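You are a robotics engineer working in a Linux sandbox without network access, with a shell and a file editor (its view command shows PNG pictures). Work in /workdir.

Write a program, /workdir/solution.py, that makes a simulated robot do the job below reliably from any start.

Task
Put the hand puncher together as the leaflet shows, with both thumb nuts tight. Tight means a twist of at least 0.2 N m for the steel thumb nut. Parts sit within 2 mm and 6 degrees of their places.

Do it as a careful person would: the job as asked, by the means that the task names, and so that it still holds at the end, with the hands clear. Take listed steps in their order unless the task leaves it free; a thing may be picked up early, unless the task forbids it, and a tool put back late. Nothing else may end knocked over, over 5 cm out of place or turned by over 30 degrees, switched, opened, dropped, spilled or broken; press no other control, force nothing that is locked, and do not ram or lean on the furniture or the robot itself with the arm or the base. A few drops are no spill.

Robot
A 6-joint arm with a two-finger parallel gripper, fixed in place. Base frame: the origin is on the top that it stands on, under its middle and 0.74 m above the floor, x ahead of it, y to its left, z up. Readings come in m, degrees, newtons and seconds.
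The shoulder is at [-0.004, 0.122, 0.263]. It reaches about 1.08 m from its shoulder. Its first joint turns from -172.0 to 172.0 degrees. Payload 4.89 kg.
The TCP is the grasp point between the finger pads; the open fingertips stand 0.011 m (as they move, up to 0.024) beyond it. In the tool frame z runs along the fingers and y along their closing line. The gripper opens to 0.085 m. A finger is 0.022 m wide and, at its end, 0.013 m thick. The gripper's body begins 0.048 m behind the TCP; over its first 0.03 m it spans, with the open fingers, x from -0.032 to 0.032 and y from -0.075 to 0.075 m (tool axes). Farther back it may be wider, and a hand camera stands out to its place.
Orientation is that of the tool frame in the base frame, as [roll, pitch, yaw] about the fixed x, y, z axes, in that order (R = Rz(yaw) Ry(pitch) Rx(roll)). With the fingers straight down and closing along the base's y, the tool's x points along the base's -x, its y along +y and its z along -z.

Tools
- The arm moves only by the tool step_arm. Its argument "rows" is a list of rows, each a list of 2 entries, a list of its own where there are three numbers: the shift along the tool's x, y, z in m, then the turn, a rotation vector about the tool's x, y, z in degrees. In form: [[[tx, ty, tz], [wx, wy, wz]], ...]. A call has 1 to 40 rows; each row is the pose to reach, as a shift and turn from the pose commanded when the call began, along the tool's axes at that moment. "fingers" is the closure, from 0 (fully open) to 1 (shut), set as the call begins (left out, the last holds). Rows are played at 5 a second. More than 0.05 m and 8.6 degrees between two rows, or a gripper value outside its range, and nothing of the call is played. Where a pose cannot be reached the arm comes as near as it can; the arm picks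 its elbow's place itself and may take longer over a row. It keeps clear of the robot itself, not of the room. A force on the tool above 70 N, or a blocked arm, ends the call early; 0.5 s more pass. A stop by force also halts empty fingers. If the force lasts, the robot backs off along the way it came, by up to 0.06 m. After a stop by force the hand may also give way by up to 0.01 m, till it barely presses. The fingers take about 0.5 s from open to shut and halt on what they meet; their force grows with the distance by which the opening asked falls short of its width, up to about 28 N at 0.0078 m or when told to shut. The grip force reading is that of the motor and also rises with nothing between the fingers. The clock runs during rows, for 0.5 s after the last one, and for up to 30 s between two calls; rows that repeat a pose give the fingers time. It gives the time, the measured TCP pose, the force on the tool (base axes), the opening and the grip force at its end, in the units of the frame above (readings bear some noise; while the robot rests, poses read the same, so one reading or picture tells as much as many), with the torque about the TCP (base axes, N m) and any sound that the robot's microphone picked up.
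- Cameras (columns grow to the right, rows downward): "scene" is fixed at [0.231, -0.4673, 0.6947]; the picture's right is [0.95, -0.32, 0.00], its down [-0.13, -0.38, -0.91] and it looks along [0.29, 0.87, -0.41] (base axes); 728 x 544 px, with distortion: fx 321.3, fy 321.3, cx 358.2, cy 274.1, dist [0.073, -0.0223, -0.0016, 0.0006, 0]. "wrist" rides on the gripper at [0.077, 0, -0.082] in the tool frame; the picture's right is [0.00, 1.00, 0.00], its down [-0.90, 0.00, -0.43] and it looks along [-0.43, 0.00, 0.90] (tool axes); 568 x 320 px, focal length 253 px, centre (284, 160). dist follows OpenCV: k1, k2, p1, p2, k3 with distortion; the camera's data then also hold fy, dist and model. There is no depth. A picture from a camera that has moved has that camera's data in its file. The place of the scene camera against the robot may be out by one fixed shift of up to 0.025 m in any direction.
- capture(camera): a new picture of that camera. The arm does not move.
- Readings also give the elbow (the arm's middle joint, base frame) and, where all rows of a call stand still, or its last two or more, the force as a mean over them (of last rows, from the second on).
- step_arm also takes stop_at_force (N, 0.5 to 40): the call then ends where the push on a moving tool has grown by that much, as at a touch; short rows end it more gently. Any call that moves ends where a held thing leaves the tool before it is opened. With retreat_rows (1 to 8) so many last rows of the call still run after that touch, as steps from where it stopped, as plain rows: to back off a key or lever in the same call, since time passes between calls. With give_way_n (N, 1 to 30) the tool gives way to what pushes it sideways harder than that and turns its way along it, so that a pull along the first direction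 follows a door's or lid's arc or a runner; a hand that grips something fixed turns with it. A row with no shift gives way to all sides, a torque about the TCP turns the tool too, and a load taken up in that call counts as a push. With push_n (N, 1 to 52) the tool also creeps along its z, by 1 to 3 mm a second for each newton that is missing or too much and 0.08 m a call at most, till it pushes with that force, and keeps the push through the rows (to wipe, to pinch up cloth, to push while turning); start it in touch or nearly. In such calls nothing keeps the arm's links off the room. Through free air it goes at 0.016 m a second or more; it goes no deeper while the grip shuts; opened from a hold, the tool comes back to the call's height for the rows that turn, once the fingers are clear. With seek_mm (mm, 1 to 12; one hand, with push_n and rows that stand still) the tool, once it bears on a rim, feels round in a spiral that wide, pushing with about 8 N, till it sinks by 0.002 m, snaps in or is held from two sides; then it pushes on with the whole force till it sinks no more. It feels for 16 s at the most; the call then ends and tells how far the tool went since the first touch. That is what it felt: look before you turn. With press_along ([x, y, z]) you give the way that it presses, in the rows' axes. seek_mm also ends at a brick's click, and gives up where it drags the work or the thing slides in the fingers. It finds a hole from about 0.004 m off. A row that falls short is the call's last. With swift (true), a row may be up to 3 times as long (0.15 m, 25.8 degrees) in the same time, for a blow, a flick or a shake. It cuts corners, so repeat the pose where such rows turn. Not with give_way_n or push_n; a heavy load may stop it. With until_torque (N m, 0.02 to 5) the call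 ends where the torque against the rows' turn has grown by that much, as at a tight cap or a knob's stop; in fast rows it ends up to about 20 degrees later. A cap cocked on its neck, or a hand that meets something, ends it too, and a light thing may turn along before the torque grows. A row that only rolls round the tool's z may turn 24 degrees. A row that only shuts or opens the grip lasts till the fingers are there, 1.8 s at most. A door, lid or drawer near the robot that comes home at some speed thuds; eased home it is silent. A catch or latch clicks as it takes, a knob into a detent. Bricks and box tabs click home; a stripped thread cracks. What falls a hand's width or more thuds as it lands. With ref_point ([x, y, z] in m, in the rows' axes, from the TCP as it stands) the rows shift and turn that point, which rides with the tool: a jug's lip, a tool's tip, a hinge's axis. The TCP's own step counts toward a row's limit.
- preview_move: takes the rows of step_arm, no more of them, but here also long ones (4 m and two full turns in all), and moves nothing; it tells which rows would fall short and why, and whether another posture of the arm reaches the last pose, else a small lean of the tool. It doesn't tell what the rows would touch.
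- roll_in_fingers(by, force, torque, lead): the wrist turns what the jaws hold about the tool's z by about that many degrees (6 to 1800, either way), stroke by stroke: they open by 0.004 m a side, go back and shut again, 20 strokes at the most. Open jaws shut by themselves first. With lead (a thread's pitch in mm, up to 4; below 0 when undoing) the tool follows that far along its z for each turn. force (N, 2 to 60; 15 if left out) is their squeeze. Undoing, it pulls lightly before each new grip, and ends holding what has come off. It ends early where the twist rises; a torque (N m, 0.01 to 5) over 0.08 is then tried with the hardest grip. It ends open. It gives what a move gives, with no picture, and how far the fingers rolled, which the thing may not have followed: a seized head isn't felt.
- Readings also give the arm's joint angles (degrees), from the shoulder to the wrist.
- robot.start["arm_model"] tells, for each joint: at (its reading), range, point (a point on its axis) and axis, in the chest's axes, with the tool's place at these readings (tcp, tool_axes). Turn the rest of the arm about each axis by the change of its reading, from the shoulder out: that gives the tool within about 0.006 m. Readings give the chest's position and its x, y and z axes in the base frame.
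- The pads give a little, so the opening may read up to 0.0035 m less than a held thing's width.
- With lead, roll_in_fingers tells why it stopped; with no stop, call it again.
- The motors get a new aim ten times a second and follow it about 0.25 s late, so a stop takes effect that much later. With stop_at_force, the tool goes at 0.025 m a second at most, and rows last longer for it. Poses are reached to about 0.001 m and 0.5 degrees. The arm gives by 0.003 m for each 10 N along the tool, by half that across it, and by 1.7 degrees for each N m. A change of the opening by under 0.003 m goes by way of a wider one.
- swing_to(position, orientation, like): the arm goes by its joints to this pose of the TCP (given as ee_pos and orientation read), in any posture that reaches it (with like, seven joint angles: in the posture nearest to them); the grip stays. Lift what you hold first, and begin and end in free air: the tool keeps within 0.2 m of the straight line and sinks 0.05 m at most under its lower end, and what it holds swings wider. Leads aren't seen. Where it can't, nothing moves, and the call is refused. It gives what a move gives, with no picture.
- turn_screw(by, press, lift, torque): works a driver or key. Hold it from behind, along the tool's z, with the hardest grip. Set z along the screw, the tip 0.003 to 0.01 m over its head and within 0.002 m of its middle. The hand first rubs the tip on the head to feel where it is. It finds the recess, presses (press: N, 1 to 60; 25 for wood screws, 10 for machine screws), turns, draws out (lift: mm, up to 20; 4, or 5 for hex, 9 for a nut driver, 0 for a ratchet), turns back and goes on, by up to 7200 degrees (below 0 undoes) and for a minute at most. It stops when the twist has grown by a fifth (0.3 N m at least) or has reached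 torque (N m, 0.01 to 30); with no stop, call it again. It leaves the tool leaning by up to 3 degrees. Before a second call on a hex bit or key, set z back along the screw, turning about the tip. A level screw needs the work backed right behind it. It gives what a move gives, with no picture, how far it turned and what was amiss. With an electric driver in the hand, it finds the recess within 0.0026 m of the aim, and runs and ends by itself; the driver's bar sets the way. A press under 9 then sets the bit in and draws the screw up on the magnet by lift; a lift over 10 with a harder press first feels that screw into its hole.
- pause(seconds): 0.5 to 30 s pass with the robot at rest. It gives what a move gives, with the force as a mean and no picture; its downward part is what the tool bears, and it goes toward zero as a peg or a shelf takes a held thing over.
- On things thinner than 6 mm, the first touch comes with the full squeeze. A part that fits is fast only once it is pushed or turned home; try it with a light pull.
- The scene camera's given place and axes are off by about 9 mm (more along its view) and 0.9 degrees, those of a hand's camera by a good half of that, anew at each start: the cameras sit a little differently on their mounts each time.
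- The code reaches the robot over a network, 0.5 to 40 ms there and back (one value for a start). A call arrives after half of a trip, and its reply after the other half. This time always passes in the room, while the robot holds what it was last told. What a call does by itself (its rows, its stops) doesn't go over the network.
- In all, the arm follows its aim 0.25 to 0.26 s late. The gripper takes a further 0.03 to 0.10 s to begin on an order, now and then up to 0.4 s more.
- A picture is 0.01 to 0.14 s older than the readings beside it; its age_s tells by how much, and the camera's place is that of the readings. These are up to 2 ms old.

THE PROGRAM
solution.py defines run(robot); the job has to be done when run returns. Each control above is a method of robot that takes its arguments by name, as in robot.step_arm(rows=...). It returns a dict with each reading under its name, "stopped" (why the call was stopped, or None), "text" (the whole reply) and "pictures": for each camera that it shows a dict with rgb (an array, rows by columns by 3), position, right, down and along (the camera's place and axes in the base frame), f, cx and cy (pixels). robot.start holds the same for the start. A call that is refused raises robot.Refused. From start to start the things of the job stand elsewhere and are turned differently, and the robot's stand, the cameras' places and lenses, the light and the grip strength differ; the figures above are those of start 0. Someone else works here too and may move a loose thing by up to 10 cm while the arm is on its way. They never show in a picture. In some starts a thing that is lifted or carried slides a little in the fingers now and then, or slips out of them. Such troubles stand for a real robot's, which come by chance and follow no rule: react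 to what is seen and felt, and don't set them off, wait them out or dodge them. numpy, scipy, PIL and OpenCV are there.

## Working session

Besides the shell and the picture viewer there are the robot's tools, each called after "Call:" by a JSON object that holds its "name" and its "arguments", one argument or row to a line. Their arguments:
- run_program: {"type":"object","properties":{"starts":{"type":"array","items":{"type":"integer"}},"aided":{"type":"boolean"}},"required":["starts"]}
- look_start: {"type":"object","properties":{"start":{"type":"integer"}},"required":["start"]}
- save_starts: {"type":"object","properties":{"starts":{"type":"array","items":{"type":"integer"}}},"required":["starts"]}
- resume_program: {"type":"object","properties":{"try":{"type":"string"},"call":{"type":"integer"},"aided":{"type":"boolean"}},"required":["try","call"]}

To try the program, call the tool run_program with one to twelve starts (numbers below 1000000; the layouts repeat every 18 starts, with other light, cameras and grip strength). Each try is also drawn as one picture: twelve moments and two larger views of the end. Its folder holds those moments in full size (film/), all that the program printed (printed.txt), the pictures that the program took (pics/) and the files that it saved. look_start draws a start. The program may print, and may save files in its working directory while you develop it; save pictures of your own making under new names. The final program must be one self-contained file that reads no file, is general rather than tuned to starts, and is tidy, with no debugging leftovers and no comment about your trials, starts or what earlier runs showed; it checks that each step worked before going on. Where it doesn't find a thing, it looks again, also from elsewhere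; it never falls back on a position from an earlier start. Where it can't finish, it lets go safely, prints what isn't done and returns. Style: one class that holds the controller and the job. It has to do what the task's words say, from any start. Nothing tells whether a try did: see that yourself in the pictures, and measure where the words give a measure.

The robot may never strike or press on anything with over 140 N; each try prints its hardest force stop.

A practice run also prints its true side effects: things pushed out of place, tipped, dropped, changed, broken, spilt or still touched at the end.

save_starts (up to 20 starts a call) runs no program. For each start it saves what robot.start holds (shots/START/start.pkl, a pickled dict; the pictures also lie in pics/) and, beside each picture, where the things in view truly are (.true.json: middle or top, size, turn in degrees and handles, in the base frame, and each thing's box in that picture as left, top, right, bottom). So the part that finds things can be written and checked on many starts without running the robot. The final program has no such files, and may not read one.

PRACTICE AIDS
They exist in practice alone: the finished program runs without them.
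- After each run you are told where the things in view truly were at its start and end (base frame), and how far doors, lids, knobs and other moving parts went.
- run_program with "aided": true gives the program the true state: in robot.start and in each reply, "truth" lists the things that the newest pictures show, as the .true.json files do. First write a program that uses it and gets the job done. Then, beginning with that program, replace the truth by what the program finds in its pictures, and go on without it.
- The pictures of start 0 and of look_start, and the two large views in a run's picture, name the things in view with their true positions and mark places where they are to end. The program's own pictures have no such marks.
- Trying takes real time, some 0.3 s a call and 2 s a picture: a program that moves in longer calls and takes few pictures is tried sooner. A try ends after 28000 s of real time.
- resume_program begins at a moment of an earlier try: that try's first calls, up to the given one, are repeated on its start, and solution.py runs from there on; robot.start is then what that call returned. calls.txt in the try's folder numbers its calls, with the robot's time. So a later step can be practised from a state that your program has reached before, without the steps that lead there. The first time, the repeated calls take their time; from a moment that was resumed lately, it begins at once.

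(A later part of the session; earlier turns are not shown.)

```bash
cd /workdir; cat src/40_planning.py
```

```text
# ---------------------------------------------------------------- ways through the air

SKIM = 0.01
CARRYING_STEP = 0.013


def sunk(pose, start, opening, things, held, gap):
    """How far a pose may sink before hand or part come within a gap of something; None if they are within it already.

    Near the start of a way, where the part lay among its neighbours, a smaller gap will do.
    """
    gap *= min(0.3 + norm((pose[0] - start[0]) * FLAT) / 0.03, 1)
    depth, trial = None, 0
    while (spare := clearance(shifted(pose, -trial * UP), opening, things, held) - gap) > 0:
        depth, trial = trial, trial + max(spare - MM, 2 * MM)
    return depth


def detour(poses, opening, things, held, table):
    """A clear way bent sideways, so that the held part goes round tall things and keeps off the table's edge."""
    def hazard(pose):
        depth, part = sunk(pose, poses[0], opening, things, held, 1.4 * SKIM), carried(held, *pose)
        if depth is None:
            return np.inf
        to_edge = -(table.hull @ [*centre(part)[:2], 1]).max()
        return (0.1 + ((skin(part)[:, 2].min() - depth) / 0.05) ** 2) * (1 + (max(0.1 - to_edge, 0) / 0.04) ** 2)

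    lanes = np.arange(-10, 11)
    shifts = lanes[:, None] * CARRYING_STEP * np.cross(UP, along(heading(poses[-1][0] - poses[0][0])))
    hazards = np.array([[hazard(shifted(pose, shift)) for shift in shifts] for pose in poses]) + 0.003 * abs(lanes)
    straight = len(lanes) // 2
    hazards[:, straight] = np.minimum(hazards[:, straight], 100)
    ahead = np.full(hazards.shape, np.inf)
    ahead[-1, straight] = 0
    for _ in range(hazards.size):
        ahead = np.minimum(ahead, hazards + ndimage.minimum_filter(ahead, 3))
    cells, every = [(0, straight)], grid(range(len(poses)), range(len(lanes)))
    while ahead[cells[-1]] > 0:
        cells.append(min(map(tuple, every[abs(every - cells[-1]).max(1) == 1]), key=lambda cell: ahead[cell]))
    points = np.array([poses[row][0] + shifts[lane] for row, lane in cells])
    points[1:-1] = (points[:-2] + points[1:-1] + points[2:]) / 3
    return [(point, poses[row][1]) for point, (row, _) in zip(points, cells)]


def lowered(poses, first, last, opening, things, held):
    """A clear way let down gently till the held part skims over the things; its ends keep the given heights."""
    heights = np.array([pose[0][2] - (sunk(pose, poses[0], opening, things, held, SKIM) or 0) for pose in poses])
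    heights[[0, -1]] = np.maximum(heights[[0, -1]], [first, last])
    rows = np.arange(len(poses))
    heights = (heights - 0.01 * np.maximum(abs(rows - rows[:, None]) - 1, 0)).max(1)
    return [(np.r_[p[:2], height], R) for (p, R), height in zip(poses, heights)]


def route(start, end, opening, things, held, table):
    """The poses of the lowest clear way up, across and down; None if there is none.

    A part is carried slowly, and one that could roll away also very low, so that it comes to no harm if it slips.
    """
    floor, margin, step = (0.014, 0.016, CARRYING_STEP) if held else (TALLEST_PART, 0.012, 0.04)
    for height in (0, *np.arange(0.04, 0.145, 0.01), 0.16, 0.19, 0.23, 0.28, 0.34, 0.42):
        a, b = lifted(start, height), lifted(end, height)
        if any(clearance(pose, opening, things, held, floor) < margin for pose in [a] + between(a, b, 0.015)[::-1]):
            continue
        if all(clearance(pose, opening, things) > 0 for pose in between(end, b, 0.01)[2:]):
            across = [a] + between(a, b, step)
            if held and held.shape.round:
                across = detour(across, opening, things, held, table)
                across = lowered(across, start[0][2] + 0.006, end[0][2], opening, things, held)
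            return between(start, across[0], 0.02) + across[1:] + between(across[-1], end, 0.02) + [end]
    return None


# ---------------------------------------------------------------- grasps and viewpoints

def empty_slots():
    """The parts' places in the base's frame, in the leaflet's order, with how far each part goes down into its own."""
    slots = []
    for kind, xs, y, z, depth in (("die", (-34, 34), -15, 11.4, 6.5),
                                  ("strip", (0,), 12.5, 18, 36),
                                  ("bar", (0,), 3.6, 31, 23),
                                  ("nut", (-78, 78), 22, 45, 9),
                                  ("spring", (-34, 34), -15, 42, 3),
                                  ("pin", (-34, 34), -15, 31.8, 30.2)):
        for x in xs:
            slot = body(kind, np.eye(3), np.array([x, y, z]) * MM)
            slot.depth, slot.filled, slot.tight = depth * MM, False, False
            slots.append(slot)
    return slots


def covers(upper, lower):
    """Whether a fitted part hides another one from view."""
    return ((lower.kind, upper.kind) in (("die", "bar"), ("strip", "bar"), ("bar", "nut"), ("spring", "pin"))
            and (lower.kind != "spring" or upper.p[0] == lower.p[0]))


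def grip(width, y, z0, z1, lowest, steepest, offsets=(0,)):
    """Where the pads take a part (mm): on a line from z0 to z1, shifted along x by one of the offsets.

    To fit the part, their tips stay above `lowest` and the tool within `steepest` degrees of its axis.
    """
    line = np.linspace([0, y, z0], [0, y, z1], 12)
    return Record(width=width * MM, line=line * MM, lowest=lowest * MM, steepest=steepest,
                  offsets=np.array(offsets) * MM)


GRIPS = {"die": grip(22, 0, 1, 16, 8, 16), "spring": grip(19, 0, 1, 19, 6, 16), "nut": grip(26.8, 0, 4, 14, 2.5, 1),
         "pin": grip(27.5, 0, 32, 44, 28, 56), "bar": grip(58.2, 0, 1, 13, 2.5, 16, (0, -8, 8, -25, 25)),
         "strip": grip(22, 9.55, 1, 12, 2.5, 16, (0, -12, 12, -30, 30, -50, 50))}
EAR_GRIP = grip(41.2, 0, 1, 12, 2.5, 16, (-84, 84))  # on the broad ends of the strip
APPROACH = 0.045
RELEASE_GAP = 0.008
FIRST_TURN = 104  # by which a nut is started on its thread before the jaws let go of it
UPRIGHT, EITHER_END, LYING = (0,), (0, 180), (90, -90)
STANCES = {"die": (EITHER_END, LYING), "nut": (UPRIGHT, LYING, EITHER_END), "spring": (EITHER_END, LYING),
           "pin": (LYING, UPRIGHT), "strip": (EITHER_END,), "bar": (UPRIGHT,)}


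def flipped(part):
    return centred(part.kind, part.R @ turn([0, 1, 0], 180), centre(part))


def width_askew(spec, skew):
    """The gap between the pads when they hold a long part that many degrees askew."""
    return spec.width / np.cos(np.radians(skew)) + 2 * PAD_HALF_WIDTH * np.tan(np.radians(skew))


def closings(part, spec, freely):
    """The lines along which the fingers may close on a part, as (direction, width, price).

    Freely, a round part may also be taken by its ends, and a long one askew.
    """
    width, axis = spec.width, part.R[:, 2]
    if part.shape.round:
        level = unit(np.cross(UP, axis)) if tilt(part) % 179 > 1 else part.R[:, 0]
        lines = [(turn(axis, a) @ level, width, 0) for a in range(0, 180, 15)]
        lines += [(axis, part.shape.size[2], 3)] * freely
    else:
        lines = [(part.R[:, 1], width, 0)]
        for skew in (0, -12, 12, -24, 24) * freely:
            across = turn(UP, skew) @ unit(part.R[:, 1] * FLAT)
            lines.append((across, width_askew(spec, abs(skew)), 1 + 0.15 * abs(skew)))
    return [(side * y, width, price) for y, width, price in lines for side in (1, -1) if abs(y[2]) < 0.4]


def grasp_options(part, spec, steepest):
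    """Ways to take a part with the tool at most `steepest` degrees off its axis, each with a cost."""
    variants = [part, flipped(part)] if part.kind in REVERSIBLE and tilt(part) > 70 else [part]
    for variant, (y, width, price) in product(variants, closings(part, spec, steepest > 90)):
        axis = variant.R[:, 2]
        by_its_ends = abs(y @ axis) > 0.7
        toward = UP if by_its_ends else axis
        swings = Rotation.from_rotvec(np.outer(range(0, 360, 3), y), degrees=True)
        for z in swings.apply(unit(y * (y @ toward) - toward)):
            slant = angle(z, -axis)
            if z[2] > -0.48 or slant > steepest:
                continue
            cost = price + 0.025 * slant + 0.008 * angle(z, -UP) + 3 * abs(y[2])
            line = spec.line @ variant.R.T + variant.p
            if by_its_ends:
                line = centre(part) + np.linspace(-6, 6, 12)[:, None] * MM * z
            for offset in spec.offsets if steepest > 90 else spec.offsets[:3]:
                yield Record(part=variant, spec=spec, R=np.column_stack([np.cross(y, z), y, z]), width=width,
                             line=line + offset * variant.R[:, 0], cost=cost + 30 * abs(offset))


def pad_place(grasp, lowest, floor):
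    """The fingertips' place that covers most of the grip line and stays high enough, and the share covered."""
    part, R = grasp.part, grasp.R
    shifts = grid(np.arange(-8, 9), [0], np.arange(-4, 14, 0.5)) * MM
    tips = grasp.line.mean(0) + shifts @ R.T
    high = (((tips - part.p) @ part.R[:, 2] - PAD_HALF_WIDTH * abs(R[:, 0] @ part.R[:, 2]) >= lowest - 1e-6)
            & (tips[:, 2] - PAD_HALF_WIDTH * abs(R[2, 0]) >= floor))
    local = (grasp.line - tips[:, None]) @ R
    inside = np.minimum(PAD_HALF_WIDTH - 1.5 * MM - abs(local[..., 0]), -local[..., 2])
    cover = high * np.clip(inside / (4 * MM) + 0.5, 0, 1).mean(1)
    best = np.argmax(cover - abs(shifts) @ [12, 0, 3])
    return tips[best], cover[best]


def gripped(part, spec, pose, width):
    """A part in the tool frame, once the pads have centred it and squared it up as far as their gap tells."""
    held, y = relative(part, *pose), np.array([0.0, 1.0, 0.0])
    middle = spec.line.mean(0)
    if not part.shape.round:
        side, skews = y * np.sign(held.R[1, 1]), np.arange(5, 40)
        left = np.interp(width, width_askew(spec, skews), skews, left=0) / max(angle(held.R[:, 1], side), 5)
        square = tip_over(held.R[:, 1], side + min(left, 1) * (held.R[:, 1] - side))
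    elif abs(held.R[1, 2]) > 0.7:
        square, middle = tip_over(held.R[:, 2], y * np.sign(held.R[1, 2])), part.shape.middle
    else:
        square = tip_over(held.R[:, 2], held.R[:, 2] * (1 - y))
    R = square @ held.R
    held = body(part.kind, R, (held.p + held.R @ middle) * (1 - y) - R @ middle)
    held.width = width
    return held


def holding(held, goal):
    """The tool pose that puts the held part on the goal."""
    R = goal.R @ held.R.T
    return goal.p - R @ held.p, R


def tightness(pose, opening, things):
    """A cost for coming close to things beside the hand."""
    return 200 * max(0, 0.007 - clearance(shifted(pose, 0.006 * UP), opening, things))


def effort(start, end):
    """A cost for rolling the wrist far and for folding the arm up."""
    arm = posture(*end)
    return 0.002 * abs(arm.roll - posture(*start).roll) + 15 * max(0, 0.26 - arm.span)


def cheapest(options, surcharge):
    """The option with the least cost plus surcharge; a surcharge of None rules an option out."""
    best, least = None, np.inf
    for option in sorted(options, key=lambda o: o.cost):
        if option.cost >= least:
            break
        extra = surcharge(option)
        if extra is not None and option.cost + extra < least:
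            best, least = option, option.cost + extra
    if best:
        best.cost = least
    return best


def plan_insertion(held, start, goal, things):
    """The tool's pose with the held part on its goal; round parts may turn on the spot."""
    opening = held.width + RELEASE_GAP
    poses = [holding(held, body(goal.kind, turn(UP, yaw) @ goal.R, goal.p))
             for yaw in (range(0, 360, 20) if held.shape.round else [0])]
    if held.kind == "nut":
        poses = [pose for pose in poses if posture(*pose).roll + FIRST_TURN < ROLL_LIMIT - 5]

    def surcharge(option):
        if min(clearance(shifted(option.pose, rise * UP), opening, things) for rise in (0, 0.05)) > 0.3 * MM:
            return tightness(option.pose, opening, things)
    return cheapest([Record(pose=pose, cost=effort(start, pose)) for pose in poses if comfortable(pose)], surcharge)


def free_spots(table, near, things):
    """Places on bare cloth, the best first: roomy ones, well within reach and close to a point."""
    cells = table.cells[(norm(table.cells) > 0.38) & (norm(table.cells) < 0.9)]
    room = np.min([table.to_rim(cells)[0]] + [distance(cells + 0.012 * UP, thing) for thing in things], axis=0)
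    costs = norm(cells - near) + 5 * np.maximum(0.09 - room, 0) + 10 * (room < 0.035)
    spots = []
    while len(spots) < 20 and costs.min() < 10:
        spots.append(cells[costs.argmin()])
        costs[norm(cells - spots[-1]) < 0.045] = np.inf
    return spots


def plan_set_down(held, start, slopes, spots, table, things):
    """A tool pose that puts the held part on one of the spots, its axis at about one of the slopes,
    where it can be taken up again."""
    pitch = np.degrees(np.arctan2(held.R[0, 2], held.R[2, 2]))
    by_its_ends = abs(held.R[1, 2]) > 0.7
    points, room = hand_points(round((held.width + RELEASE_GAP) / MM))
    options = []
    for slope, slack in product(slopes, (0, -8, 8, -16, 16) if held.shape.round else (0,)):
        lean = slack if by_its_ends else wrap(180 + pitch - slope - slack)
        R = tool_axes(0, lean)
        part = carried(held, np.zeros(3), R)
        foot = centre(part) * FLAT + skin(part)[:, 2].min() * UP
        part_lands_first = (points @ R[2] - room).min() > foot[2] + 0.3 * MM
        if abs(lean) < 60 and part_lands_first and (slopes == LYING or not by_its_ends):
            options += [Record(R=R, foot=foot, way=way, spot=spot, cost=0.06 * rank + 0.04 * abs(slack))
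                        for rank, spot in enumerate(spots) for way in range(0, 360, 30)]

    def surcharge(option):
        spin = turn(UP, option.way)
        option.pose = option.spot - spin @ option.foot, spin @ option.R
        part = carried(held, *option.pose)
        poses = [(shifted(option.pose, 0.015 * UP), held)]
        if slopes == LYING:
            poses.append(((centre(part) + 0.02 * UP, tool_axes(heading(part.R[:, 2]), -50)), None))
        rolls = [0]
        if not held.shape.round:
            middle = part.p + part.R @ GRIPS[part.kind].line.mean(0) + 0.025 * UP
            grips = [(middle, tool_axes(heading(part.R[:, 0]) + way)) for way in (0, 180)]
            rolls = [abs(posture(*pose).roll) for pose in grips]
            poses.append((grips[np.argmin(rolls)], None))
        if (all(comfortable(pose) for pose, _ in poses) and table.to_rim(skin(part) * FLAT)[0].min() > 0.01
                and all(clearance(pose, held.width + 0.014, things, load) > 0.008 for pose, load in poses)):
            return 0.4 * sum(effort(start, pose) for pose, _ in poses) + (max(rolls) > 150)
    return cheapest(options, surcharge)


def handy(spot, things):
    """Whether the outstretched arm can get its fingers round a small part on a spot of the table."""
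    for slew, lean in product((0, -12, 12, -24, 24), (42, 37, 32, 25)):
        R = tool_axes(heading(spot) + slew, lean)
        pose = spot + 0.016 * UP - 0.014 * R[:, 2], R
        if comfortable(pose) and clearance(pose, 0.036, things) > MM:
            return True
    return False


def rake_strokes(part, things):
    """The shifts along the table that bring a far part, past all things, to a spot where it can be grasped."""
    strokes = []
    for slew in range(-60, 61, 10):
        way = -along(heading(part.p) + slew)
        for length in np.arange(0.02, 0.15, 0.01):
            if min(distance(centre(part) + length * way, thing) for thing in things) < 0.018:
                break
            if handy(centre(part) * FLAT + length * way, things):
                strokes.append(Record(way=way, length=length, cost=0.01 * abs(slew) + 5 * length))
    return strokes


def plan_rake(held, start, part, strokes, things):
    """A tool pose that sets an ear of the held strip behind a far part, and one of the strokes to draw it in with."""
    options = []
    for stroke, end, height in product(strokes, (1, -1), (2, 6, 11)):
        R = turn(UP, heading(-end * stroke.way))
        pose = holding(held, body("strip", R, centre(part) * FLAT - R @ (np.array([53 * end, -16, -height]) * MM)))
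        outward = max(norm(centre(part) + stroke.length * stroke.way) - FAR - 0.04, 0)
        options.append(Record(pose=pose, shift=(stroke.length + 0.009) * stroke.way,
                              cost=stroke.cost + 0.05 * height + 20 * outward))

    def surcharge(option):
        poses = [shifted(option.pose, share * option.shift) for share in np.linspace(0, 1, 4)]
        if all(clearance(pose, held.width, things, held) > MM for pose in poses):
            return effort(start, option.pose) + 400 * max(posture(*option.pose).span - LONGEST_SPAN + 0.01, 0)
    return cheapest(options, surcharge)


def plan_grasp(part, start, steepest, lowest, plan_release, things, failed=()):
    """The best grasp within reach that is unlike the failed ones and for which `plan_release` finds a way to let go."""
    floor = skin(part)[:, 2].min() + 1.5 * MM
    upright = body(part.kind, np.eye(3), np.zeros(3))
    best_cover = pad_place(Record(part=upright, R=tool_axes(0), line=GRIPS[part.kind].line), lowest, 1.5 * MM)[1]

    def surcharge(grasp):
        least = floor
        for rise in np.array([2, 3, 4, 5, 0]) * MM:
            tips, cover = pad_place(grasp, lowest, least)
            least = tips[2] - PAD_HALF_WIDTH * abs(grasp.R[2, 0]) + rise
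            pose = grasp.pose = tips - finger_depth(grasp.width) * grasp.R[:, 2], grasp.R
            steps = [shifted(pose, -back * grasp.R[:, 2]) for back in np.linspace(0, APPROACH, 4)]
            if cover < 0.33 or not comfortable(pose) or posture(*steps[-1]).room < 0.015:
                return None
            lifts = all(clearance(shifted(pose, up * UP), grasp.width, things) > 0.5 * MM for up in (0, 0.012, 0.025))
            for gap, price in ((0.014, 0), (0.008, 0.4)) if lifts else ():
                grasp.opening = min(grasp.width + gap, FULL_OPENING)
                if all(clearance(step, grasp.opening, things + [grasp.part]) > 0.5 * MM for step in steps):
                    release = plan_release(gripped(grasp.part, grasp.spec, pose, grasp.width), pose)
                    repeats = sum(norm(p - pose[0]) < 0.012 and norm(turn_vector(R.T @ grasp.R)) < 20
                                  for p, R in failed)
                    return release and (price + 3 * max(0, best_cover - cover) + effort(start, pose) + 1.5 * repeats
                                        + tightness(pose, grasp.opening, things) + 0.5 * release.cost)
    specs = [GRIPS[part.kind]] + [EAR_GRIP] * (part.kind == "strip" and steepest > 90)
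    return cheapest([option for spec in specs for option in grasp_options(part, spec, steepest)], surcharge)


def plan_view(target, reach, start, things, earlier=(), facing=None):
    """A tool pose from which the camera sees the target, from another side than in the earlier views."""
    rays = [unit([-0.3, side, 1]) for side in (0, -0.45, 0.45)] + [unit([-0.8, 0, 1])]
    facings = [facing] if facing is not None else heading(-start[1][:, 0] * FLAT) + np.arange(0, 360, 30)
    options = []
    for way, lean, ray, longer in product(facings, (0, -15, 15, -30, 30, -45), rays, (1, 1.25, 1.6)):
        R = tool_axes(way, lean)
        eye = target - R @ ray * reach * longer
        pose = eye - R @ CAMERA_PLACE, R
        alike = sum(max(0, 42 - angle(eye - target, view.p - target)) for view in earlier)
        cost = (0.004 * norm(turn_vector(start[1].T @ R)) + 0.004 * abs(lean) + norm(pose[0] - start[0])
                + 0.4 * abs(ray[1]) + 2 * (longer - 1) + 0.04 * alike + 0.03 * max(0, angle(eye - target, UP) - 30))
        options.append(Record(pose=pose, eye=eye, cost=cost))
    ring = circle(*target, 0.012, 8)[0]
    blockers = [thing for thing in things if distance(target, thing) > 0.004]

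    def surcharge(option):
        above = (lifted(option.pose, option.pose[0][2] + rise) for rise in (0, 0.025, 0.05, 0.1))
        gaps = (clearance(pose, FULL_OPENING, things, floor=TALLEST_PART) for pose in above)
        if comfortable(option.pose) and all(gap > 0.014 for gap in gaps):
            return effort(start, option.pose) + 3 * hidden(ring, option.eye, blockers).mean()
    return cheapest(options, surcharge)
```

```bash
cd /workdir; cat src/35_finding.py
```

```text
# ---------------------------------------------------------------- finding things by colour

CONVINCING, CERTAIN = 0.4, 0.52
RANDOM = np.random.default_rng(0)


def ramp(x, zero, one):
    return np.clip((x - zero) / (one - zero), 0, 1)


def tones(view):
    """Warmth, magenta and lightness of each pixel, in hundredths of a natural logarithm."""
    red, green, blue = np.moveaxis(100 * np.log(cv2.GaussianBlur(view.rgb.astype(np.float32), (0, 0), 1.0) + 8), 2, 0)
    return np.dstack([red - blue, (red + blue) / 2 - green, green])


def cloth_tone(views):
    """The tones of the table cloth: the largest dark surface in views from high up."""
    pixels = np.vstack([tones(view)[view.free > 0][::7] for view in views])
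    rough = np.median(pixels[pixels[:, 2] < np.percentile(pixels[:, 2], 35)], 0)
    return np.median(pixels[(abs(pixels - rough) < [6, 4, 40]).all(1)], 0)


def classify(view, cloth):
    """Notes how well each pixel agrees with each material."""
    warm, magenta, light = np.moveaxis(tones(view) - np.float32(cloth), 2, 0)
    overexposed = ramp(cv2.blur(view.rgb, (3, 3)).min(2).astype(np.float32), 205, 228)
    warm *= 1 - overexposed
    bare = ramp(abs(warm), 14, 8) * ramp(magenta, -5, -2.5) * ramp(light, 55, 35) * ramp(light, -70, -50)
    plain = ramp(warm, -16, -8) * ramp(warm, 28, 18) * (1 - bare)
    brass = np.maximum(ramp(magenta, -19, -26) * ramp(warm, 25, 45), ramp(warm, 80, 100) * ramp(magenta, 0, -10))
    view.colour = {"cloth": bare,
                   "red": ramp(magenta, 8, 18) * ramp(warm, 30, 60),
                   "wood": ramp(warm, 18, 28) * ramp(magenta, 0, -5) * (1 - brass),
                   "brass": np.maximum(brass, 0.6 * ramp(light, 110, 135) * ramp(warm, 45, 30)),
                   "blue": ramp(warm, -4, -14) * ramp(warm, -75, -60) * ramp(magenta, -2, -5) * ramp(light, 95, 75),
                   "white": plain * ramp(light, 60, 85),
                   "steel": plain * (0.4 + 0.6 * ramp(light, -35, -5)),
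                   "black": plain * (0.4 + 0.6 * ramp(light, 25, -5))}


def outline(view, points):
    """The pixels inside the convex outline of some points."""
    mask = np.zeros(view.free.shape, np.uint8)
    ahead = points[(points - view.p) @ view.R[:, 2] > 0.015]
    if len(ahead) > 2:
        cv2.fillConvexPoly(mask, cv2.convexHull(np.int32(np.round(8 * project(view, ahead)))), 1, shift=3)
    return mask


def silhouette(view, thing, first=0):
    """The pixels that a thing covers, counting its solids from the given one on."""
    return np.max([outline(view, hull @ thing.R.T + thing.p) for hull in thing.shape.hulls[first:]], axis=0)


def grown(mask, pixels):
    return cv2.dilate(mask, cv2.getStructuringElement(cv2.MORPH_ELLIPSE, (2 * int(round(pixels)) + 1,) * 2))


def bridged(mask, pixels):
    """A mask with its narrow gaps closed."""
    return 1 - grown(1 - grown(mask, pixels), pixels)


def map_table(views, parts=()):
    """The cells of the table top that are bare cloth once the parts are gone, their rim and their convex hull."""
    xs, ys = np.arange(-0.1, 1.4, 0.005), np.arange(-1.2, 1.0, 0.005)
    cells = grid(xs, ys, [0.0]).reshape(len(xs), len(ys), 3)
    seen = [sample(cv2.blur(view.colour["cloth"], (3, 3)) * view.free, project(view, cells)) > 0.8 for view in views]
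    patches = ndimage.label(ndimage.binary_opening(np.any(seen, axis=0), iterations=2))[0]
    bare = patches == 1 + np.bincount(patches.ravel())[1:].argmax()
    hull = ConvexHull(cells[bare][:, :2]).equations
    for part in parts:
        bare |= (distance(cells + centre(part)[2] * UP, part) < 0.02) & within(hull, cells)
    rim = bare & ~ndimage.binary_erosion(bare)
    return Record(cells=cells[bare], rim=cells[rim], to_rim=KDTree(cells[rim]).query, hull=hull)


def within(hull, points):
    return np.all([points[..., :2] @ side[:2] + side[2] < 0 for side in hull], axis=0)


def marks(view, flats):
    """Three masks: the faces of some flat things, their own edges, and patches where other edges betray something."""
    faces = np.max([silhouette(view, flat) for flat in flats], axis=0)
    own, scale = np.zeros_like(faces), view.f / min(norm(centre(flat) - view.p) for flat in flats)
    for flat in flats:
        for pixel in np.int32(np.round(seen_edges(view, flat, without(flats, flat))[1])):
            cv2.circle(own, pixel.tolist(), int(0.004 * scale + 1), 1, -1)
    own = bridged(own, 0.007 * scale)
    strange = faces * (1 - own) * (view.tensor[..., 0] + view.tensor[..., 2] > 0.075 ** 2)
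    faces = grown(faces, 2)
    return faces, own * faces, bridged(strange, 0.007 * scale)


def clues(kind, views, table, known):
    """For each view: how well its pixels suit the kind, and which of them may show it at all.

    Known things of a like colour are left out; but on the strip and the bar, a nut or pin shows by its edges.
    The drawings on the leaflet count as paper.
    """
    colour, plain = SHAPES[kind].colour, {"white", "steel", "black"}
    flats = [thing for thing in known if thing.kind in ("strip", "bar") and kind in ("nut", "pin")]
    out = []
    for view in views:
        usable, suits = view.free * (outline(view, table.rim) if table else 1), view.colour[colour]
        for thing in without(known, *flats):
            alike = thing.shape.colour == colour or {thing.shape.colour, colour} <= plain
            if thing.kind == "leaflet" or alike:
                usable = usable * (1 - grown(silhouette(view, thing), 5 if thing.kind == "leaflet" else 2))
            elif thing.kind == "base" and colour in plain:
                usable = usable * (1 - grown(silhouette(view, thing, first=1), 2))
        if kind == "leaflet":
            suits = bridged(np.uint8(suits > 0.5), 10)
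        if flats:
            faces, own, patches = marks(view, flats)
            usable, suits = usable * (1 - own), np.where(faces, patches * ramp(suits, 0.4, 0.8), suits)
        out.append(Record(view=view, usable=np.float32(usable), suits=np.float32(suits * usable)))
    return out


def colour_shares(thing, clue_list):
    """The share of a thing's colour within its outline, and in a ring round it."""
    totals = np.zeros((2, 2))
    for clue in clue_list:
        view = clue.view
        inner = silhouette(view, thing)
        ring = grown(inner, max(2, 0.003 * view.f / norm(view.p - centre(thing)))) - inner
        for row, mask in enumerate((inner, ring)):
            totals[row] += clue.suits[mask > 0].sum(), clue.usable[mask > 0].sum()
    return totals[:, 0] / (totals[:, 1] + [40, 20])


def agreement(thing, clue_list, others):
    """From 0 to 1: how well the colours and edges in the pictures bear out a thing's pose."""
    inner, ring = colour_shares(thing, clue_list)
    return 0.5 * (inner - ring) + 0.5 * support([thing], [clue.view for clue in clue_list], others)


@lru_cache(maxsize=None)
def stencil(kind):
    """Points in and round the broad face of a large thing, weighted +1 inside and against that outside."""
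    model = body(kind, np.eye(3), np.zeros(3))
    count = np.arange(233)
    shares = np.column_stack([(count + 0.5) / 233, (count * 144 + 0.5) % 233 / 233])
    if kind == "leaflet":
        corner, end, _, top = np.array(LEAFLET_FACE) * MM
        points = corner + (shares * 1.2 - 0.1) @ [end - corner, top - corner]
    else:
        span = model.shape.size[:2] + 2 * min(0.3 * model.shape.size[1], 0.03)
        points = np.column_stack([(shares - 0.5) * span, np.full(233, 0.007)])
    inside = distance(points, model) < 0.5 * MM
    return points, np.where(inside, 1 / inside.sum(), -0.7 / (~inside).sum())


def search_large(kind, clue_list, places, tilting, fronting):
    """The pose that best covers the kind's colour, by a random search that narrows round the best tries."""
    points, weights = stencil(kind)
    maps = [cv2.blur(clue.suits - 0.4 * clue.usable, (3, 3)) for clue in clue_list]

    def votes(spots):
        return sum(sample(image, project(clue.view, spots)) for clue, image in zip(clue_list, maps))

    def axes(poses):
        return Rotation.from_euler("xyz", poses[:, 3:], degrees=True).as_matrix()

    to_places = KDTree(places).query
    likely = places[votes(places + points[weights > 0].mean(0) * UP + 0.005 * UP * tilting) > 0]
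    if not len(likely):
        return None
    poses = np.zeros((4000, 6))
    poses[:, :3] = likely[RANDOM.integers(len(likely), size=len(poses))] + 0.007 * UP * tilting
    poses[:, 5] = RANDOM.uniform(0, 360, len(poses))
    length = SHAPES[kind].size[0]
    doubt = np.array([0.08 * length, 0.08 * length, 0.006 * tilting, 5 * tilting, 3 * tilting, 8])
    for scale, keep in ((1, 60), (0.7, 20), (0.5, 10), (0.35, 6), (0.25, 4), (0.15, 1)):
        worth = votes(points @ axes(poses).transpose(0, 2, 1) + poses[:, None, :3]) @ weights
        worth -= 10 * (to_places(poses[:, :3])[0] > 0.025)
        if fronting:
            worth -= 10 * ((unit(poses[:, :3] - fronting.p) * axes(poses)[:, :, 1]).sum(1) < 0.7)
        best = poses[np.argsort(-worth)[:keep]]
        copies = np.repeat(best, 900 // keep, 0)
        poses = np.vstack([best, copies + scale * doubt * RANDOM.normal(size=copies.shape)])
    return body(kind, axes(best)[0], best[0, :3])


def best_of(things, count):
    return sorted(things, key=lambda thing: -thing.score)[:count]


def find_large(kind, views, table, known, places, fronting=None, last_seen=()):
    """The base, board, leaflet, strip or bar, with its `score`; None if its colour is nowhere.

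    It is sought at the given places and where it was last seen, with its front toward the thing `fronting`.
    """
    clue_list = clues(kind, views, table, known)
    tilting = kind in ("strip", "bar")
    rough = search_large(kind, clue_list, places, tilting, fronting)
    if not rough:
        return None

    def tried(guess, ties, price):
        thing = fit(guess, views, known, ties, (12, 9, 6, 4, 3, 2, 1.5, 1, 1)[2 * tilting:])
        thing.score, thing.terms = agreement(thing, clue_list, known) - price, (ties, price)
        return thing

    found = [tried(thing, RESTING, 0) for thing in last_seen if thing.kind == kind]
    for yaw in (0,) if fronting else (0, 180):
        R = rough.R @ turn(UP, yaw)
        guess = body(kind, R, rough.p + (rough.R - R) @ rough.shape.hulls[0].mean(0))
        level = turn(UP, heading(guess.R[:, 0]))
        floors = {ground(guess.p + aside * guess.R[:, 1], known) for aside in (-0.01, 0, 0.01)} if tilting else {0}
        found += [tried(body(kind, level, guess.p * FLAT + floor * UP), RESTING, 0) for floor in floors]
        if tilting:
            found.append(tried(guess, stiffness(6, [3, 8, 8], guess.R), 0.02))
    for thing in best_of(found, 2) if tilting and best_of(found, 1)[0].score < 0.75 else []:
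        for way in range(0, 360, 90):
            found.append(tried(moved(thing, 0.008 * thing.R @ along(way), np.zeros(3)), *thing.terms))
    return best_of(found, 1)[0]


def bulk(kind):
    """The middle and the radius of a round part's thickest drum."""
    _, _, radius, z0, z1 = SHAPES[kind].drums[0]
    return (z0 + z1) / 2 * UP, radius


def thickest(part):
    return part.p + part.R @ bulk(part.kind)[0]


def blob_votes(kind, clue_list, spots):
    """How much the pictures look like a lone patch of the part's colour and size at each spot."""
    total, weight = 0, 0.6
    for clue in clue_list:
        view = clue.view
        radius = bulk(kind)[1] * view.f / norm(view.p - spots.mean(0)).clip(0.08, max(view.p[2] * 1.15, 0.1))
        both = np.dstack([clue.suits, clue.usable])
        inner, outer = (cv2.GaussianBlur(both, (0, 0), k * radius) for k in (0.55, 1.5))
        patch = inner[..., 0] / (inner[..., 1] + 0.05) - outer[..., 0] / (outer[..., 1] + 0.05)
        votes = sample(np.dstack([patch * inner[..., 1], inner[..., 1]]), project(view, spots))
        total, weight = total + votes[:, 0], weight + votes[:, 1]
    return total / weight


def stances(kind, floors, uneven, height):
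    """The ways a round part may stand, lie or (a pin) hang in a hole, as (axes, height of its bulk, ties, price)."""
    middle, radius = bulk(kind)
    around = range(0, 180 if kind in REVERSIBLE else 360, 30)
    for floor in floors:
        yield np.eye(3), floor + middle[2], RESTING, 0
        if kind not in REVERSIBLE:
            yield turn([1, 0, 0], 180), floor + SHAPES[kind].size[2] - middle[2], RESTING, 0.01
        if kind == "pin" and floor > 0.03:
            yield np.eye(3), floor + middle[2] - 0.03, stiffness([20, 20, 1], [0.03, 0.03, 20]), 0
    for floor in floors:
        for way in around:
            yield turn(along(way), 90), floor + radius, stiffness([20, 20, 0.5], [3, 3, 20]), 0.02
    if uneven:
        for slant, way in [(0, 0)] + [(slant, way) for slant in (25, 50, 70) for way in range(0, 360, 30)]:
            yield turn(along(way), slant), height, LOOSE, 0.03


def at_rest(part, things):
    """Whether a round part neither floats nor is sunk in something."""
    points = skin(part)
    gap = min([points[:, 2].min()] + [distance(points, thing).min() for thing in things])
    return gap < 0.005 and all(distance(thickest(part), thing) > 0.003 for thing in things)


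def find_round(kind, clue_list, known, near, reach, enough=1.0):
    """The best-fitting pose of a round part within reach of a point, with its `score`."""
    middle, radius = bulk(kind)
    spots = near * FLAT + grid(spread(-reach, reach, MM), spread(-reach, reach, MM), np.arange(6, 70, 2) * MM)
    votes = blob_votes(kind, clue_list, spots)
    peak = spots[votes.argmax()]
    floors = sorted({ground(point, known) for point in [peak, *circle(*peak, radius * 0.4, 4)[0]]})
    uneven = len({ground(point, known) for point in [peak, *circle(*peak, radius + 0.004, 12)[0]]}) > 1
    views = [clue.view for clue in clue_list]

    def tried(R, spot, ties, price):
        thing = fit(body(kind, R, spot - R @ middle), views, known, ties, (3, 2, 1.5, 1, 1))
        thing.score = agreement(thing, clue_list, known) - price - 0.2 * (not at_rest(thing, known))
        thing.terms, thing.views = (ties, price), views
        return thing

    found = []
    for R, height, ties, price in stances(kind, floors, uneven, peak[2]):
        spot = spots[np.argmax(votes - 1e3 * abs(spots[:, 2] - height))] * FLAT + height * UP
        found.append(tried(R, spot, ties, price))
        if found[-1].score > enough:
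            return found[-1]
    for count in (4, 2, 1, 1):
        for thing, way in product(best_of(found, count), range(20 * count, 20 * count + 360, 60)):
            found.append(tried(thing.R, thickest(thing) + 0.003 * along(way), *thing.terms))
            if thing.terms[0] is LOOSE:
                found.append(tried(turn(thing.R @ along(way), 14) @ thing.R, thickest(thing), *thing.terms))
    return best_of(found, 1)[0]


def wrong_way_up(nut, views):
    """Whether a nut's upper face shows the ring of its collar where the model has it plain, or the other way round."""
    plain = nut.R[2, 2] > 0
    ring = circle(0, 0, 14 * MM if plain else MM, 7.5 * MM, 24)[0] @ nut.R.T + nut.p
    edginess = np.median([sample(view.tensor, project(view, ring))[:, ::2].sum(1) for view in views])
    return abs(nut.R[2, 2]) > 0.7 and (edginess > 0.055 ** 2) == plain


def slanted(die, views, others):
    """A die as stuck in its pocket at a slant, if the views show that clearly better than one that sits flat."""
    guesses = [centred("die", turn(along(way), 22), centre(die) + 0.003 * UP) for way in range(0, 360, 60)]
    fits = [fit(die, views, others, stiffness(2, 2), (3, 2, 1.5, 1, 1))]
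    fits += [fit(guess, views, others, stiffness(2, 4), (3, 2, 1.5, 1, 1)) for guess in guesses]
    scores = [support([part], views, others) for part in fits]
    if max(scores) > max(scores[0] + 0.09, 0.7):
        return fits[np.argmax(scores)]


def presence(part, views, others):
    """From 0 to 1: how well the views show a part, or the worst stretch of a long one; high if it is out of sight."""
    matches = [match_edges(view, part, others, 3) for view in views]
    points, weights = (np.concatenate([match[k] for match in matches]) for k in (0, 2))
    stretches = np.int32(np.round((points - part.p) @ part.R[:, 0] / 0.038)) + 3
    return ((np.bincount(stretches, weights, 1) + 6) / (np.bincount(stretches, minlength=1) + 6)).min()


def find_small(wanted, views, table, known):
    """The loose round parts in the views, at most as many of each kind as wanted."""
    low, high = table.rim.min(0), table.rim.max(0)
    spots = grid(np.arange(low[0], high[0], 0.005), np.arange(low[1], high[1], 0.005), [0.0])
    spots = spots[within(table.hull, spots) & (norm(spots) > 0.25)]
    spots = (spots + np.arange(8, 70, 7)[:, None, None] * MM * UP).reshape(-1, 3)
    candidates = []
    for kind, count in wanted.items():
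        clue_list = clues(kind, views, table, known)
        votes = blob_votes(kind, clue_list, spots)
        for _ in range(count + 7):
            peak = spots[votes.argmax()]
            if votes.max() < 0.12:
                break
            votes[norm((spots - peak) * FLAT) < 0.02] = 0
            seeing = [clue for clue in clue_list if sample(clue.usable, project(clue.view, peak[None]))[0] > 0.5]
            seeing.sort(key=lambda clue: norm(clue.view.p - peak))
            if seeing:
                candidates.append(find_round(kind, seeing[:4], known, peak, 0.008, enough=0.7))
    found = []
    for thing in best_of(candidates, len(candidates)):
        if thing.score > CONVINCING and sum(other.kind == thing.kind for other in found) < wanted[thing.kind]:
            unexplained = colour_shares(thing, clues(thing.kind, thing.views, table, known + found))[0]
            if unexplained > 0.3:
                found.append(thing)
    return found
```

```bash
cd /workdir; cat src/10_geometry.py src/20_arm.py
```

```text
"""Assembles the hand puncher: dies, stop strip, guide bar, thumb nuts, springs, pins.

Everything is found with the wrist camera, by colour first and then by fitting edge models
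of the parts to its pictures. Grasps and paths are checked against those models.
Lengths are in metres and angles in degrees, unless a name or comment says otherwise.
"""
from collections import Counter
from functools import lru_cache, partial
from itertools import product
from types import SimpleNamespace as Record

import cv2
import numpy as np
from scipy import ndimage
from scipy.linalg import block_diag
from scipy.spatial import ConvexHull, KDTree
from scipy.spatial.transform import Rotation

MM = 0.001
UP = np.array([0.0, 0.0, 1.0])
FLAT = np.array([1.0, 1.0, 0.0])


# ---------------------------------------------------------------- geometry

def norm(v):
    return np.sqrt(np.square(v).sum(-1))


def unit(v):
    v = np.asarray(v, float)
    return v / np.maximum(norm(v), 1e-12)[..., None]


def turn(axis, degrees):
    return Rotation.from_rotvec(unit(axis) * degrees, degrees=True).as_matrix()


def turn_vector(R):
    return Rotation.from_matrix(R).as_rotvec(degrees=True)


def angle(a, b):
    return np.degrees(np.arccos(np.clip(unit(a) @ unit(b), -1, 1)))


def heading(v):
    return np.degrees(np.arctan2(v[1], v[0]))


def wrap(degrees):
    return (degrees + 180) % 360 - 180


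def along(degrees):
    return np.array([np.cos(np.radians(degrees)), np.sin(np.radians(degrees)), 0.0])


def tip_over(a, b):
    """The shortest rotation that takes direction a to direction b."""
    axis = np.cross(a, b)
    return turn(axis if norm(axis) > 1e-9 else np.cross(a, [0.6, 0.8, 0.1]), angle(a, b))


def grid(*axes):
    return np.stack(np.meshgrid(*axes, indexing="ij"), -1).reshape(-1, len(axes))


def spread(low, high, step):
    return np.linspace(low, high, int(np.ceil((high - low) / step - 1e-9)) + 1)


def circle(x, y, z, radius, count):
    """Points and tangents of a level circle."""
    t = (np.arange(count) + 0.5) * 2 * np.pi / count
    out = np.column_stack([np.cos(t), np.sin(t), 0 * t])
    return np.array([x, y, z]) + radius * out, np.cross(UP, out)


def segment(a, b, step):
    """Points and tangents of a straight edge."""
    a, b = np.array(a, float), np.array(b, float)
    count = max(2, int(round(norm(b - a) / step)))
    t = (np.arange(count)[:, None] + 0.5) / count
    return a + (b - a) * t, np.tile(unit(b - a), (count, 1))


def rectangle(x0, x1, y0, y1):
    return [(x0, y0), (x1, y0), (x1, y1), (x0, y1)]


def raised(corners, z):
    return [(x, y, z) for x, y in corners]


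def box_corners(box):
    return grid(box[0:2], box[2:4], box[4:6])


def box_skin(box, step):
    points = grid(*(spread(box[k], box[k + 1], step) for k in (0, 2, 4)))
    return points[(np.isclose(points, box[0::2]) | np.isclose(points, box[1::2])).any(1)]


def drum_rims(drum):
    x, y, radius, *ends = drum
    return np.vstack([circle(x, y, z, radius, 16)[0] for z in ends])


# ---------------------------------------------------------------- models of the things

def shape(colour, boxes=(), drums=(), wedges=(), outlines=(), holes=(), step=8):
    """A model from sizes in mm; its origin is the middle of its underside.

    boxes: (x0, x1, y0, y1, z0, z1); drums: (x, y, radius, z0, z1); holes: (x, y, z, radius);
    wedges and outlines are lists of corners.
    """
    edges = [segment(a, b, step) for corners in outlines for a, b in zip(corners, corners[1:] + corners[:1])]
    edges += [circle(x, y, z, r, 12 if r < 6 else 20) for x, y, z, r in holes]
    edges += [circle(x, y, z, r, 8 if r < 5 else 24) for x, y, r, z0, z1 in drums if z1 - z0 > 8 for z in (z0, z1)]
    boxes, drums = np.reshape(boxes, (-1, 6)) * MM, np.reshape(drums, (-1, 5)) * MM
    solids = [box_corners(box) for box in boxes] + [np.array(wedge) * MM for wedge in wedges]
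    rims = [drum_rims(drum) for drum in drums]
    skin = np.vstack(solids + rims + [box_skin(box, step * MM) for box in boxes])
    return Record(colour=colour, drums=drums, skin=skin, round=not solids,
                  hulls=[np.linspace(solid[:, None], solid, 9).reshape(-1, 3) for solid in solids] + rims,
                  faces=[np.unique(ConvexHull(solid).equations.round(7), axis=0) for solid in solids],
                  points=np.vstack([e[0] for e in edges]) * MM, tangents=np.vstack([e[1] for e in edges]),
                  middle=(skin.min(0) + skin.max(0)) / 2, size=np.ptp(skin, axis=0))


STRIP_OUTLINE = [(-95, 20.6), (-95, -20.6), (-73, -20.6), (-73, -1.5),
                 (73, -1.5), (73, -20.6), (95, -20.6), (95, 20.6)]
LEAFLET_FACE = [(-210, -96, 1), (210, -96, 1), (210, 57, 265), (-210, 57, 265)]
SHAPES = {
    "base": shape("blue", boxes=[(-100, 100, -50, 50, 0, 17.8)], drums=[(x, 22, 3.8, 17.8, 53.8) for x in (-78, 78)],
                  outlines=[raised(rectangle(-99.9, 99.9, -49.9, 49.9), 17.6)],
                  holes=[(x, -15, 17.6, 11.4) for x in (-34, 34)]),
    "strip": shape("white", boxes=[(-95, 95, -1.5, 20.6, 0, 13),
                                   (-95, -73, -20.6, 20.6, 0, 13), (73, 95, -20.6, 20.6, 0, 13)],
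                   outlines=[raised(STRIP_OUTLINE, z) for z in (0, 13)],
                   holes=[(x, 9.5, 13, 4.2) for x in (-78, 78)], step=6),
    "bar": shape("steel", boxes=[(-95, 95, -29.1, 29.1, 0, 14)],
                 outlines=[raised(rectangle(-95, 95, -29.1, 29.1), z) for z in (0, 14)],
                 holes=[(x, 18.4, 14, 4.2) for x in (-78, 78)] + [(x, -18.6, 14, 9.9) for x in (-34, 34)], step=7),
    "die": shape("brass", drums=[(0, 0, 10.85, 0.8, 16.2)], holes=[(0, 0, z, 3.9) for z in (0, 17)]),
    "nut": shape("steel", drums=[(0, 0, 13.05, 3.2, 14.7), (0, 0, 6.5, 0, 3.2)],
                 holes=[(0, 0, 0, 6.5), (0, 0, 0, 4.4), (0, 0, 15, 4.4)]),
    "spring": shape("red", drums=[(0, 0, 9.25, 0.6, 19.4)], holes=[(0, 0, z, 3.6) for z in (0, 20)]),
    "pin": shape("black", drums=[(0, 0, 13.6, 31.5, 44), (0, 0, 8.8, 44, 48.6), (0, 0, 2.85, 0, 31.5)],
                 holes=[(0, 0, 48.6, 8.8)]),
    "board": shape("wood", boxes=[(-150, 150, -105, 105, 0, 9), (93, 137, -15, 95, 9, 41)],
                   outlines=[raised(rectangle(-150, 150, -105, 105), 8.8), raised(rectangle(93, 137, -15, 95), 41)],
                   holes=[(115, y, 41, 3.7) for y in (10, 70)], step=10),
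    "leaflet": shape("white", wedges=[LEAFLET_FACE + [(-210, 97, 0), (210, 97, 0)]], outlines=[LEAFLET_FACE], step=20),
    "clutter": shape(None, boxes=[(190, 420, 50, 350, 0, 245)],
                     outlines=[raised(rectangle(190, 420, 50, 350), 0)], step=80),
}
REVERSIBLE = ("die", "strip", "spring")


def body(kind, R, p):
    """A thing: the model of a kind, with its axes R and its origin at p."""
    return Record(kind=kind, shape=SHAPES[kind], R=np.array(R, float), p=np.array(p, float))


def centred(kind, R, centre):
    return body(kind, R, centre - R @ SHAPES[kind].middle)


def carried(thing, p, R):
    """A thing given in a frame, as it stands when that frame is at p with the axes R."""
    return body(thing.kind, R @ thing.R, p + R @ thing.p)


def relative(thing, p, R):
    """A thing as given in the frame that is at p with the axes R."""
    return body(thing.kind, R.T @ thing.R, (thing.p - p) @ R)


def members(thing, riders):
    """A thing together with the parts that ride on it, which are given in its frame."""
    return [thing] + [carried(rider, thing.p, thing.R) for rider in riders]


def without(things, *left_out):
    return [thing for thing in things if not any(thing is other for other in left_out)]


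def centre(thing):
    return thing.p + thing.R @ thing.shape.middle


def skin(thing):
    return thing.shape.skin @ thing.R.T + thing.p


def tilt(thing):
    return angle(thing.R[:, 2], UP)


def distance(points, thing):
    """How far the points lie outside a thing; never more than in truth."""
    local = (points - thing.p) @ thing.R
    gaps = [(local @ faces[:, :3].T + faces[:, 3]).max(-1) for faces in thing.shape.faces]
    for x, y, radius, z0, z1 in thing.shape.drums:
        height = local[..., 2]
        gaps.append(np.maximum(norm(local[..., :2] - [x, y]) - radius, np.maximum(z0 - height, height - z1)))
    return np.min(gaps, axis=0)


def ground(point, things):
    """The height of the highest surface over a point of the table."""
    column = point * FLAT + np.arange(0, 80, 0.5)[:, None] * MM * UP
    return max([0.0] + [column[distance(column, thing) < 0.2 * MM, 2].max(initial=0) for thing in things])


def edges(thing, eye):
    """Points and tangents of the edges of a thing, with its round sides as seen from the eye."""
    points, tangents = [thing.shape.points], [thing.shape.tangents]
    local = (eye - thing.p) @ thing.R
    for x, y, radius, z0, z1 in thing.shape.drums:
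        to_eye = (local - [x, y, 0]) * FLAT
        if norm(to_eye) > 1.5 * radius and z1 - z0 > 8 * MM:
            ahead, out = radius / norm(to_eye), unit(to_eye)
            aside = np.sqrt(1 - ahead ** 2) * np.array([-out[1], out[0], 0])
            for side in (-1, 1):
                foot = [x, y, 0] + radius * (ahead * out + side * aside)
                line = segment(foot + z0 * UP, foot + z1 * UP, 3 * MM)
                points.append(line[0])
                tangents.append(line[1])
    return np.vstack(points) @ thing.R.T + thing.p, np.vstack(tangents) @ thing.R.T


def hidden(points, eye, things, shrink=0.25 * MM):
    """Which points have one of the things between them and the eye."""
    out = np.zeros(len(points), bool)
    sight = unit(points - eye)
    for thing in things:
        offset = centre(thing) - eye
        if not (offset @ offset - (sight @ offset) ** 2 < thing.shape.size @ thing.shape.size / 4).any():
            continue
        start = (points - thing.p) @ thing.R
        ray = (eye - thing.p) @ thing.R - start + 1e-12
        for faces in thing.shape.faces:
            rate = ray @ faces[:, :3].T
            t = -(start @ faces[:, :3].T + faces[:, 3] + shrink) / rate
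            out |= np.where(rate < 0, t, 0).max(1) < np.where(rate > 0, t, 1).min(1)
        for x, y, radius, z0, z1 in thing.shape.drums:
            offset = start[:, :2] - [x, y]
            t0, t1 = (z0 + shrink - start[:, 2]) / ray[:, 2], (z1 - shrink - start[:, 2]) / ray[:, 2]
            low, high = np.maximum(np.minimum(t0, t1), 0), np.minimum(np.maximum(t0, t1), 1)
            nearest = np.clip(-(offset * ray[:, :2]).sum(1) / (ray[:, :2] ** 2).sum(1), low, high)
            out |= (low < high) & (norm(offset + nearest[:, None] * ray[:, :2]) < radius - shrink)
    return out


# ---------------------------------------------------------------- arm and hand

SHOULDER = np.array([0.06, 0.0, 0.263])
UPPER_ARM, FOREARM, SIDE_STEP, WRIST_STEP, HAND_LENGTH = 0.425, 0.392, 0.134, 0.1, 0.242
LONGEST_SPAN = 0.813
FAR = 1.02  # parts that lie farther out are at the edge of the arm's reach
ROLL_LIMIT = 171
FULL_OPENING = 0.0855
TALLEST_PART = 0.05
PAD_HALF_WIDTH = 0.011
CAMERA_PLACE = np.array([0.077, 0.0, -0.082])
HAND_BOXES = MM * np.array([(-38, 38, -42, 42, -150, -60),
                            (64, 98, -17, 17, -110, -78),
                            (-58, -30, -20, 20, -122, -78)])


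def tool_axes(facing, lean=0.0):
    """Fingers down, the camera looking toward `facing`; a positive lean swings the fingers that way."""
    return turn(UP, facing) @ turn([0, 1, 0], 180 - lean)


def wrist_frame(p, z):
    """For a tool at p that points along z: the wrist's place, the elbow's axis and the direction of the last link."""
    wrist = p - HAND_LENGTH * z
    reach = (wrist - SHOULDER) * FLAT
    left = along(90 + heading(reach) - np.degrees(np.arcsin(min(SIDE_STEP / norm(reach), 1))))
    return wrist, left, unit(np.cross(z, left))


def posture(p, R):
    """Where the arm's joints lie for a tool pose, the angle of the last one, and whether the arm can do it.

    Its `span` runs from the shoulder to the wrist; its `room` is how far the wrist keeps off the robot's body.
    """
    wrist, left, link = wrist_frame(p, R[:, 2])
    knuckle = wrist - WRIST_STEP * link - SIDE_STEP * left
    span = norm(knuckle - SHOULDER)
    way = (knuckle - SHOULDER) / span
    part = min((UPPER_ARM ** 2 - FOREARM ** 2 + span ** 2) / (2 * span), UPPER_ARM)
    stand_radius = np.interp(knuckle[2], [0.16, 0.21], [0.29, 0.17])
    room = min(norm((knuckle - SHOULDER) * FLAT) - stand_radius, knuckle[0] - 0.005)
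    elbow = SHOULDER + part * way + np.sqrt(UPPER_ARM ** 2 - part ** 2) * np.cross(way, left)
    roll = np.degrees(np.arctan2(link @ R[:, 1], -link @ R[:, 0]))
    return Record(joints=[wrist, wrist - WRIST_STEP * link, knuckle, elbow], roll=roll, span=span, room=room,
                  possible=room > 0 and span < LONGEST_SPAN and abs(roll) < ROLL_LIMIT)


def comfortable(pose):
    """Whether a pose leaves the arm room for small corrections and a lift."""
    arm = posture(*pose)
    return arm.room > 0.015 and arm.span < LONGEST_SPAN - 0.005 and abs(arm.roll) < ROLL_LIMIT - 5


def rolled(p, z, roll):
    """The tool's axes at p, given its z and the angle of the last joint."""
    x = turn(z, roll) @ -wrist_frame(p, z)[2]
    return np.column_stack([x, np.cross(z, x), z])


def between(start, end, step=0.04):
    """Poses along a straight line, eased at both ends; the last joint never passes its stop."""
    (p0, R0), (p1, R1) = start, end
    if norm(p1 - p0) < 0.1 * MM and np.allclose(R0, R1, atol=1e-3):
        return []
    roll0, roll1 = posture(*start).roll, posture(*end).roll
    count = int(np.ceil(max(norm(p1 - p0) / step, norm(turn_vector(R0.T @ R1)) / 7, abs(roll1 - roll0) / 9, 1)))
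    while True:
        shares = np.cumsum([1, 2] + [3] * (count - 1) + [2, 1]) / (3 * count + 3)
        poses = [start]
        for t in shares:
            p = p0 + t * (p1 - p0)
            poses.append((p, rolled(p, unit(R0[:, 2] + t * (R1 - R0)[:, 2]), roll0 + t * (roll1 - roll0))))
        if all(norm(turn_vector(a[1].T @ b[1])) < 7.8 for a, b in zip(poses, poses[1:])):
            return poses[1:]
        count += 1 + count // 8


def finger_depth(opening):
    """How far the fingertips stand beyond the TCP."""
    return 0.0243 - 0.055 * (1 - np.sqrt(1 - ((opening / 2 - 0.005) / 0.05715) ** 2))


def finger_boxes(opening):
    """The pads, the links and the knuckles of both fingers as boxes in the tool frame."""
    y, z = opening / 2, finger_depth(opening)
    one = np.array([(-0.011, 0.011, y, y + 0.013, z - 0.040, z),
                    (-0.014, 0.014, y + 0.005, y + 0.031, z - 0.062, z - 0.036),
                    (-0.020, 0.020, y + 0.001, y + 0.020, z - 0.062, z - 0.040),
                    (-0.020, 0.020, 0.0, max(y + 0.033, 0.066), -0.105, z - 0.060)])
    return np.stack([one, one[:, [0, 1, 3, 2, 4, 5]] * [1, 1, -1, -1, 1, 1]], 1).reshape(-1, 6)


@lru_cache(maxsize=None)
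def hand_points(opening_mm):
    """Points all over the hand in the tool frame, and the room that each of them needs."""
    boxes = finger_boxes(opening_mm * MM)
    groups = [(boxes[:2], 5, 0), (boxes[2:6], 11, 2), (boxes[6:], 16, 4), (HAND_BOXES, 18, 5)]
    skins = [(box_skin(box, step * MM), room * MM) for group, step, room in groups for box in group]
    return np.vstack([s for s, _ in skins]), np.concatenate([np.full(len(s), room) for s, room in skins])


def clearance(pose, opening, things, held=None, floor=0.0):
    """The least gap from hand, arm and held part to the floor and the things; -1 if out of reach."""
    p, R = pose
    arm = posture(p, R)
    if not arm.possible:
        return -1.0
    points, room = hand_points(round(opening / MM))
    if held:
        points, room = np.vstack([points, skin(held)]), np.r_[room, np.zeros(len(held.shape.skin))]
    flange = np.linspace(p - 0.15 * R[:, 2], arm.joints[0], 3)
    wrist = np.vstack([np.linspace(a, b, 5) for a, b in zip(arm.joints[:2], arm.joints[1:])])
    forearm = np.linspace(*arm.joints[2:], 12)
    points = np.vstack([points @ R.T + p, flange, wrist, forearm])
    room = np.r_[room, np.repeat([0.05, 0.068, 0.055], [len(flange), len(wrist), len(forearm)])]
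    least = (points[:, 2] - room).min() - floor
    for thing in things:
        near = norm(points - centre(thing)) - room < norm(thing.shape.size) / 2 + least
        if near.any():
            least = min(least, (distance(points[near], thing) - room[near]).min())
    return least


def shifted(pose, shift):
    return pose[0] + shift, pose[1]


def lifted(pose, height):
    """The pose raised to a height, and moved in or out as far as the arm's length and the robot's body demand."""
    p, R = shifted(pose, max(height - pose[0][2], 0) * UP)
    while p[2] > pose[0][2] and posture(p, R).span > LONGEST_SPAN - 0.002 and norm(p * FLAT) > 0.5:
        p = p - 0.003 * unit(p * FLAT)
    while p[2] > pose[0][2] and posture(p, R).room < 0.005 and norm(p * FLAT) < 0.6:
        p = p + 0.003 * unit(p * FLAT)
    return p, R
```

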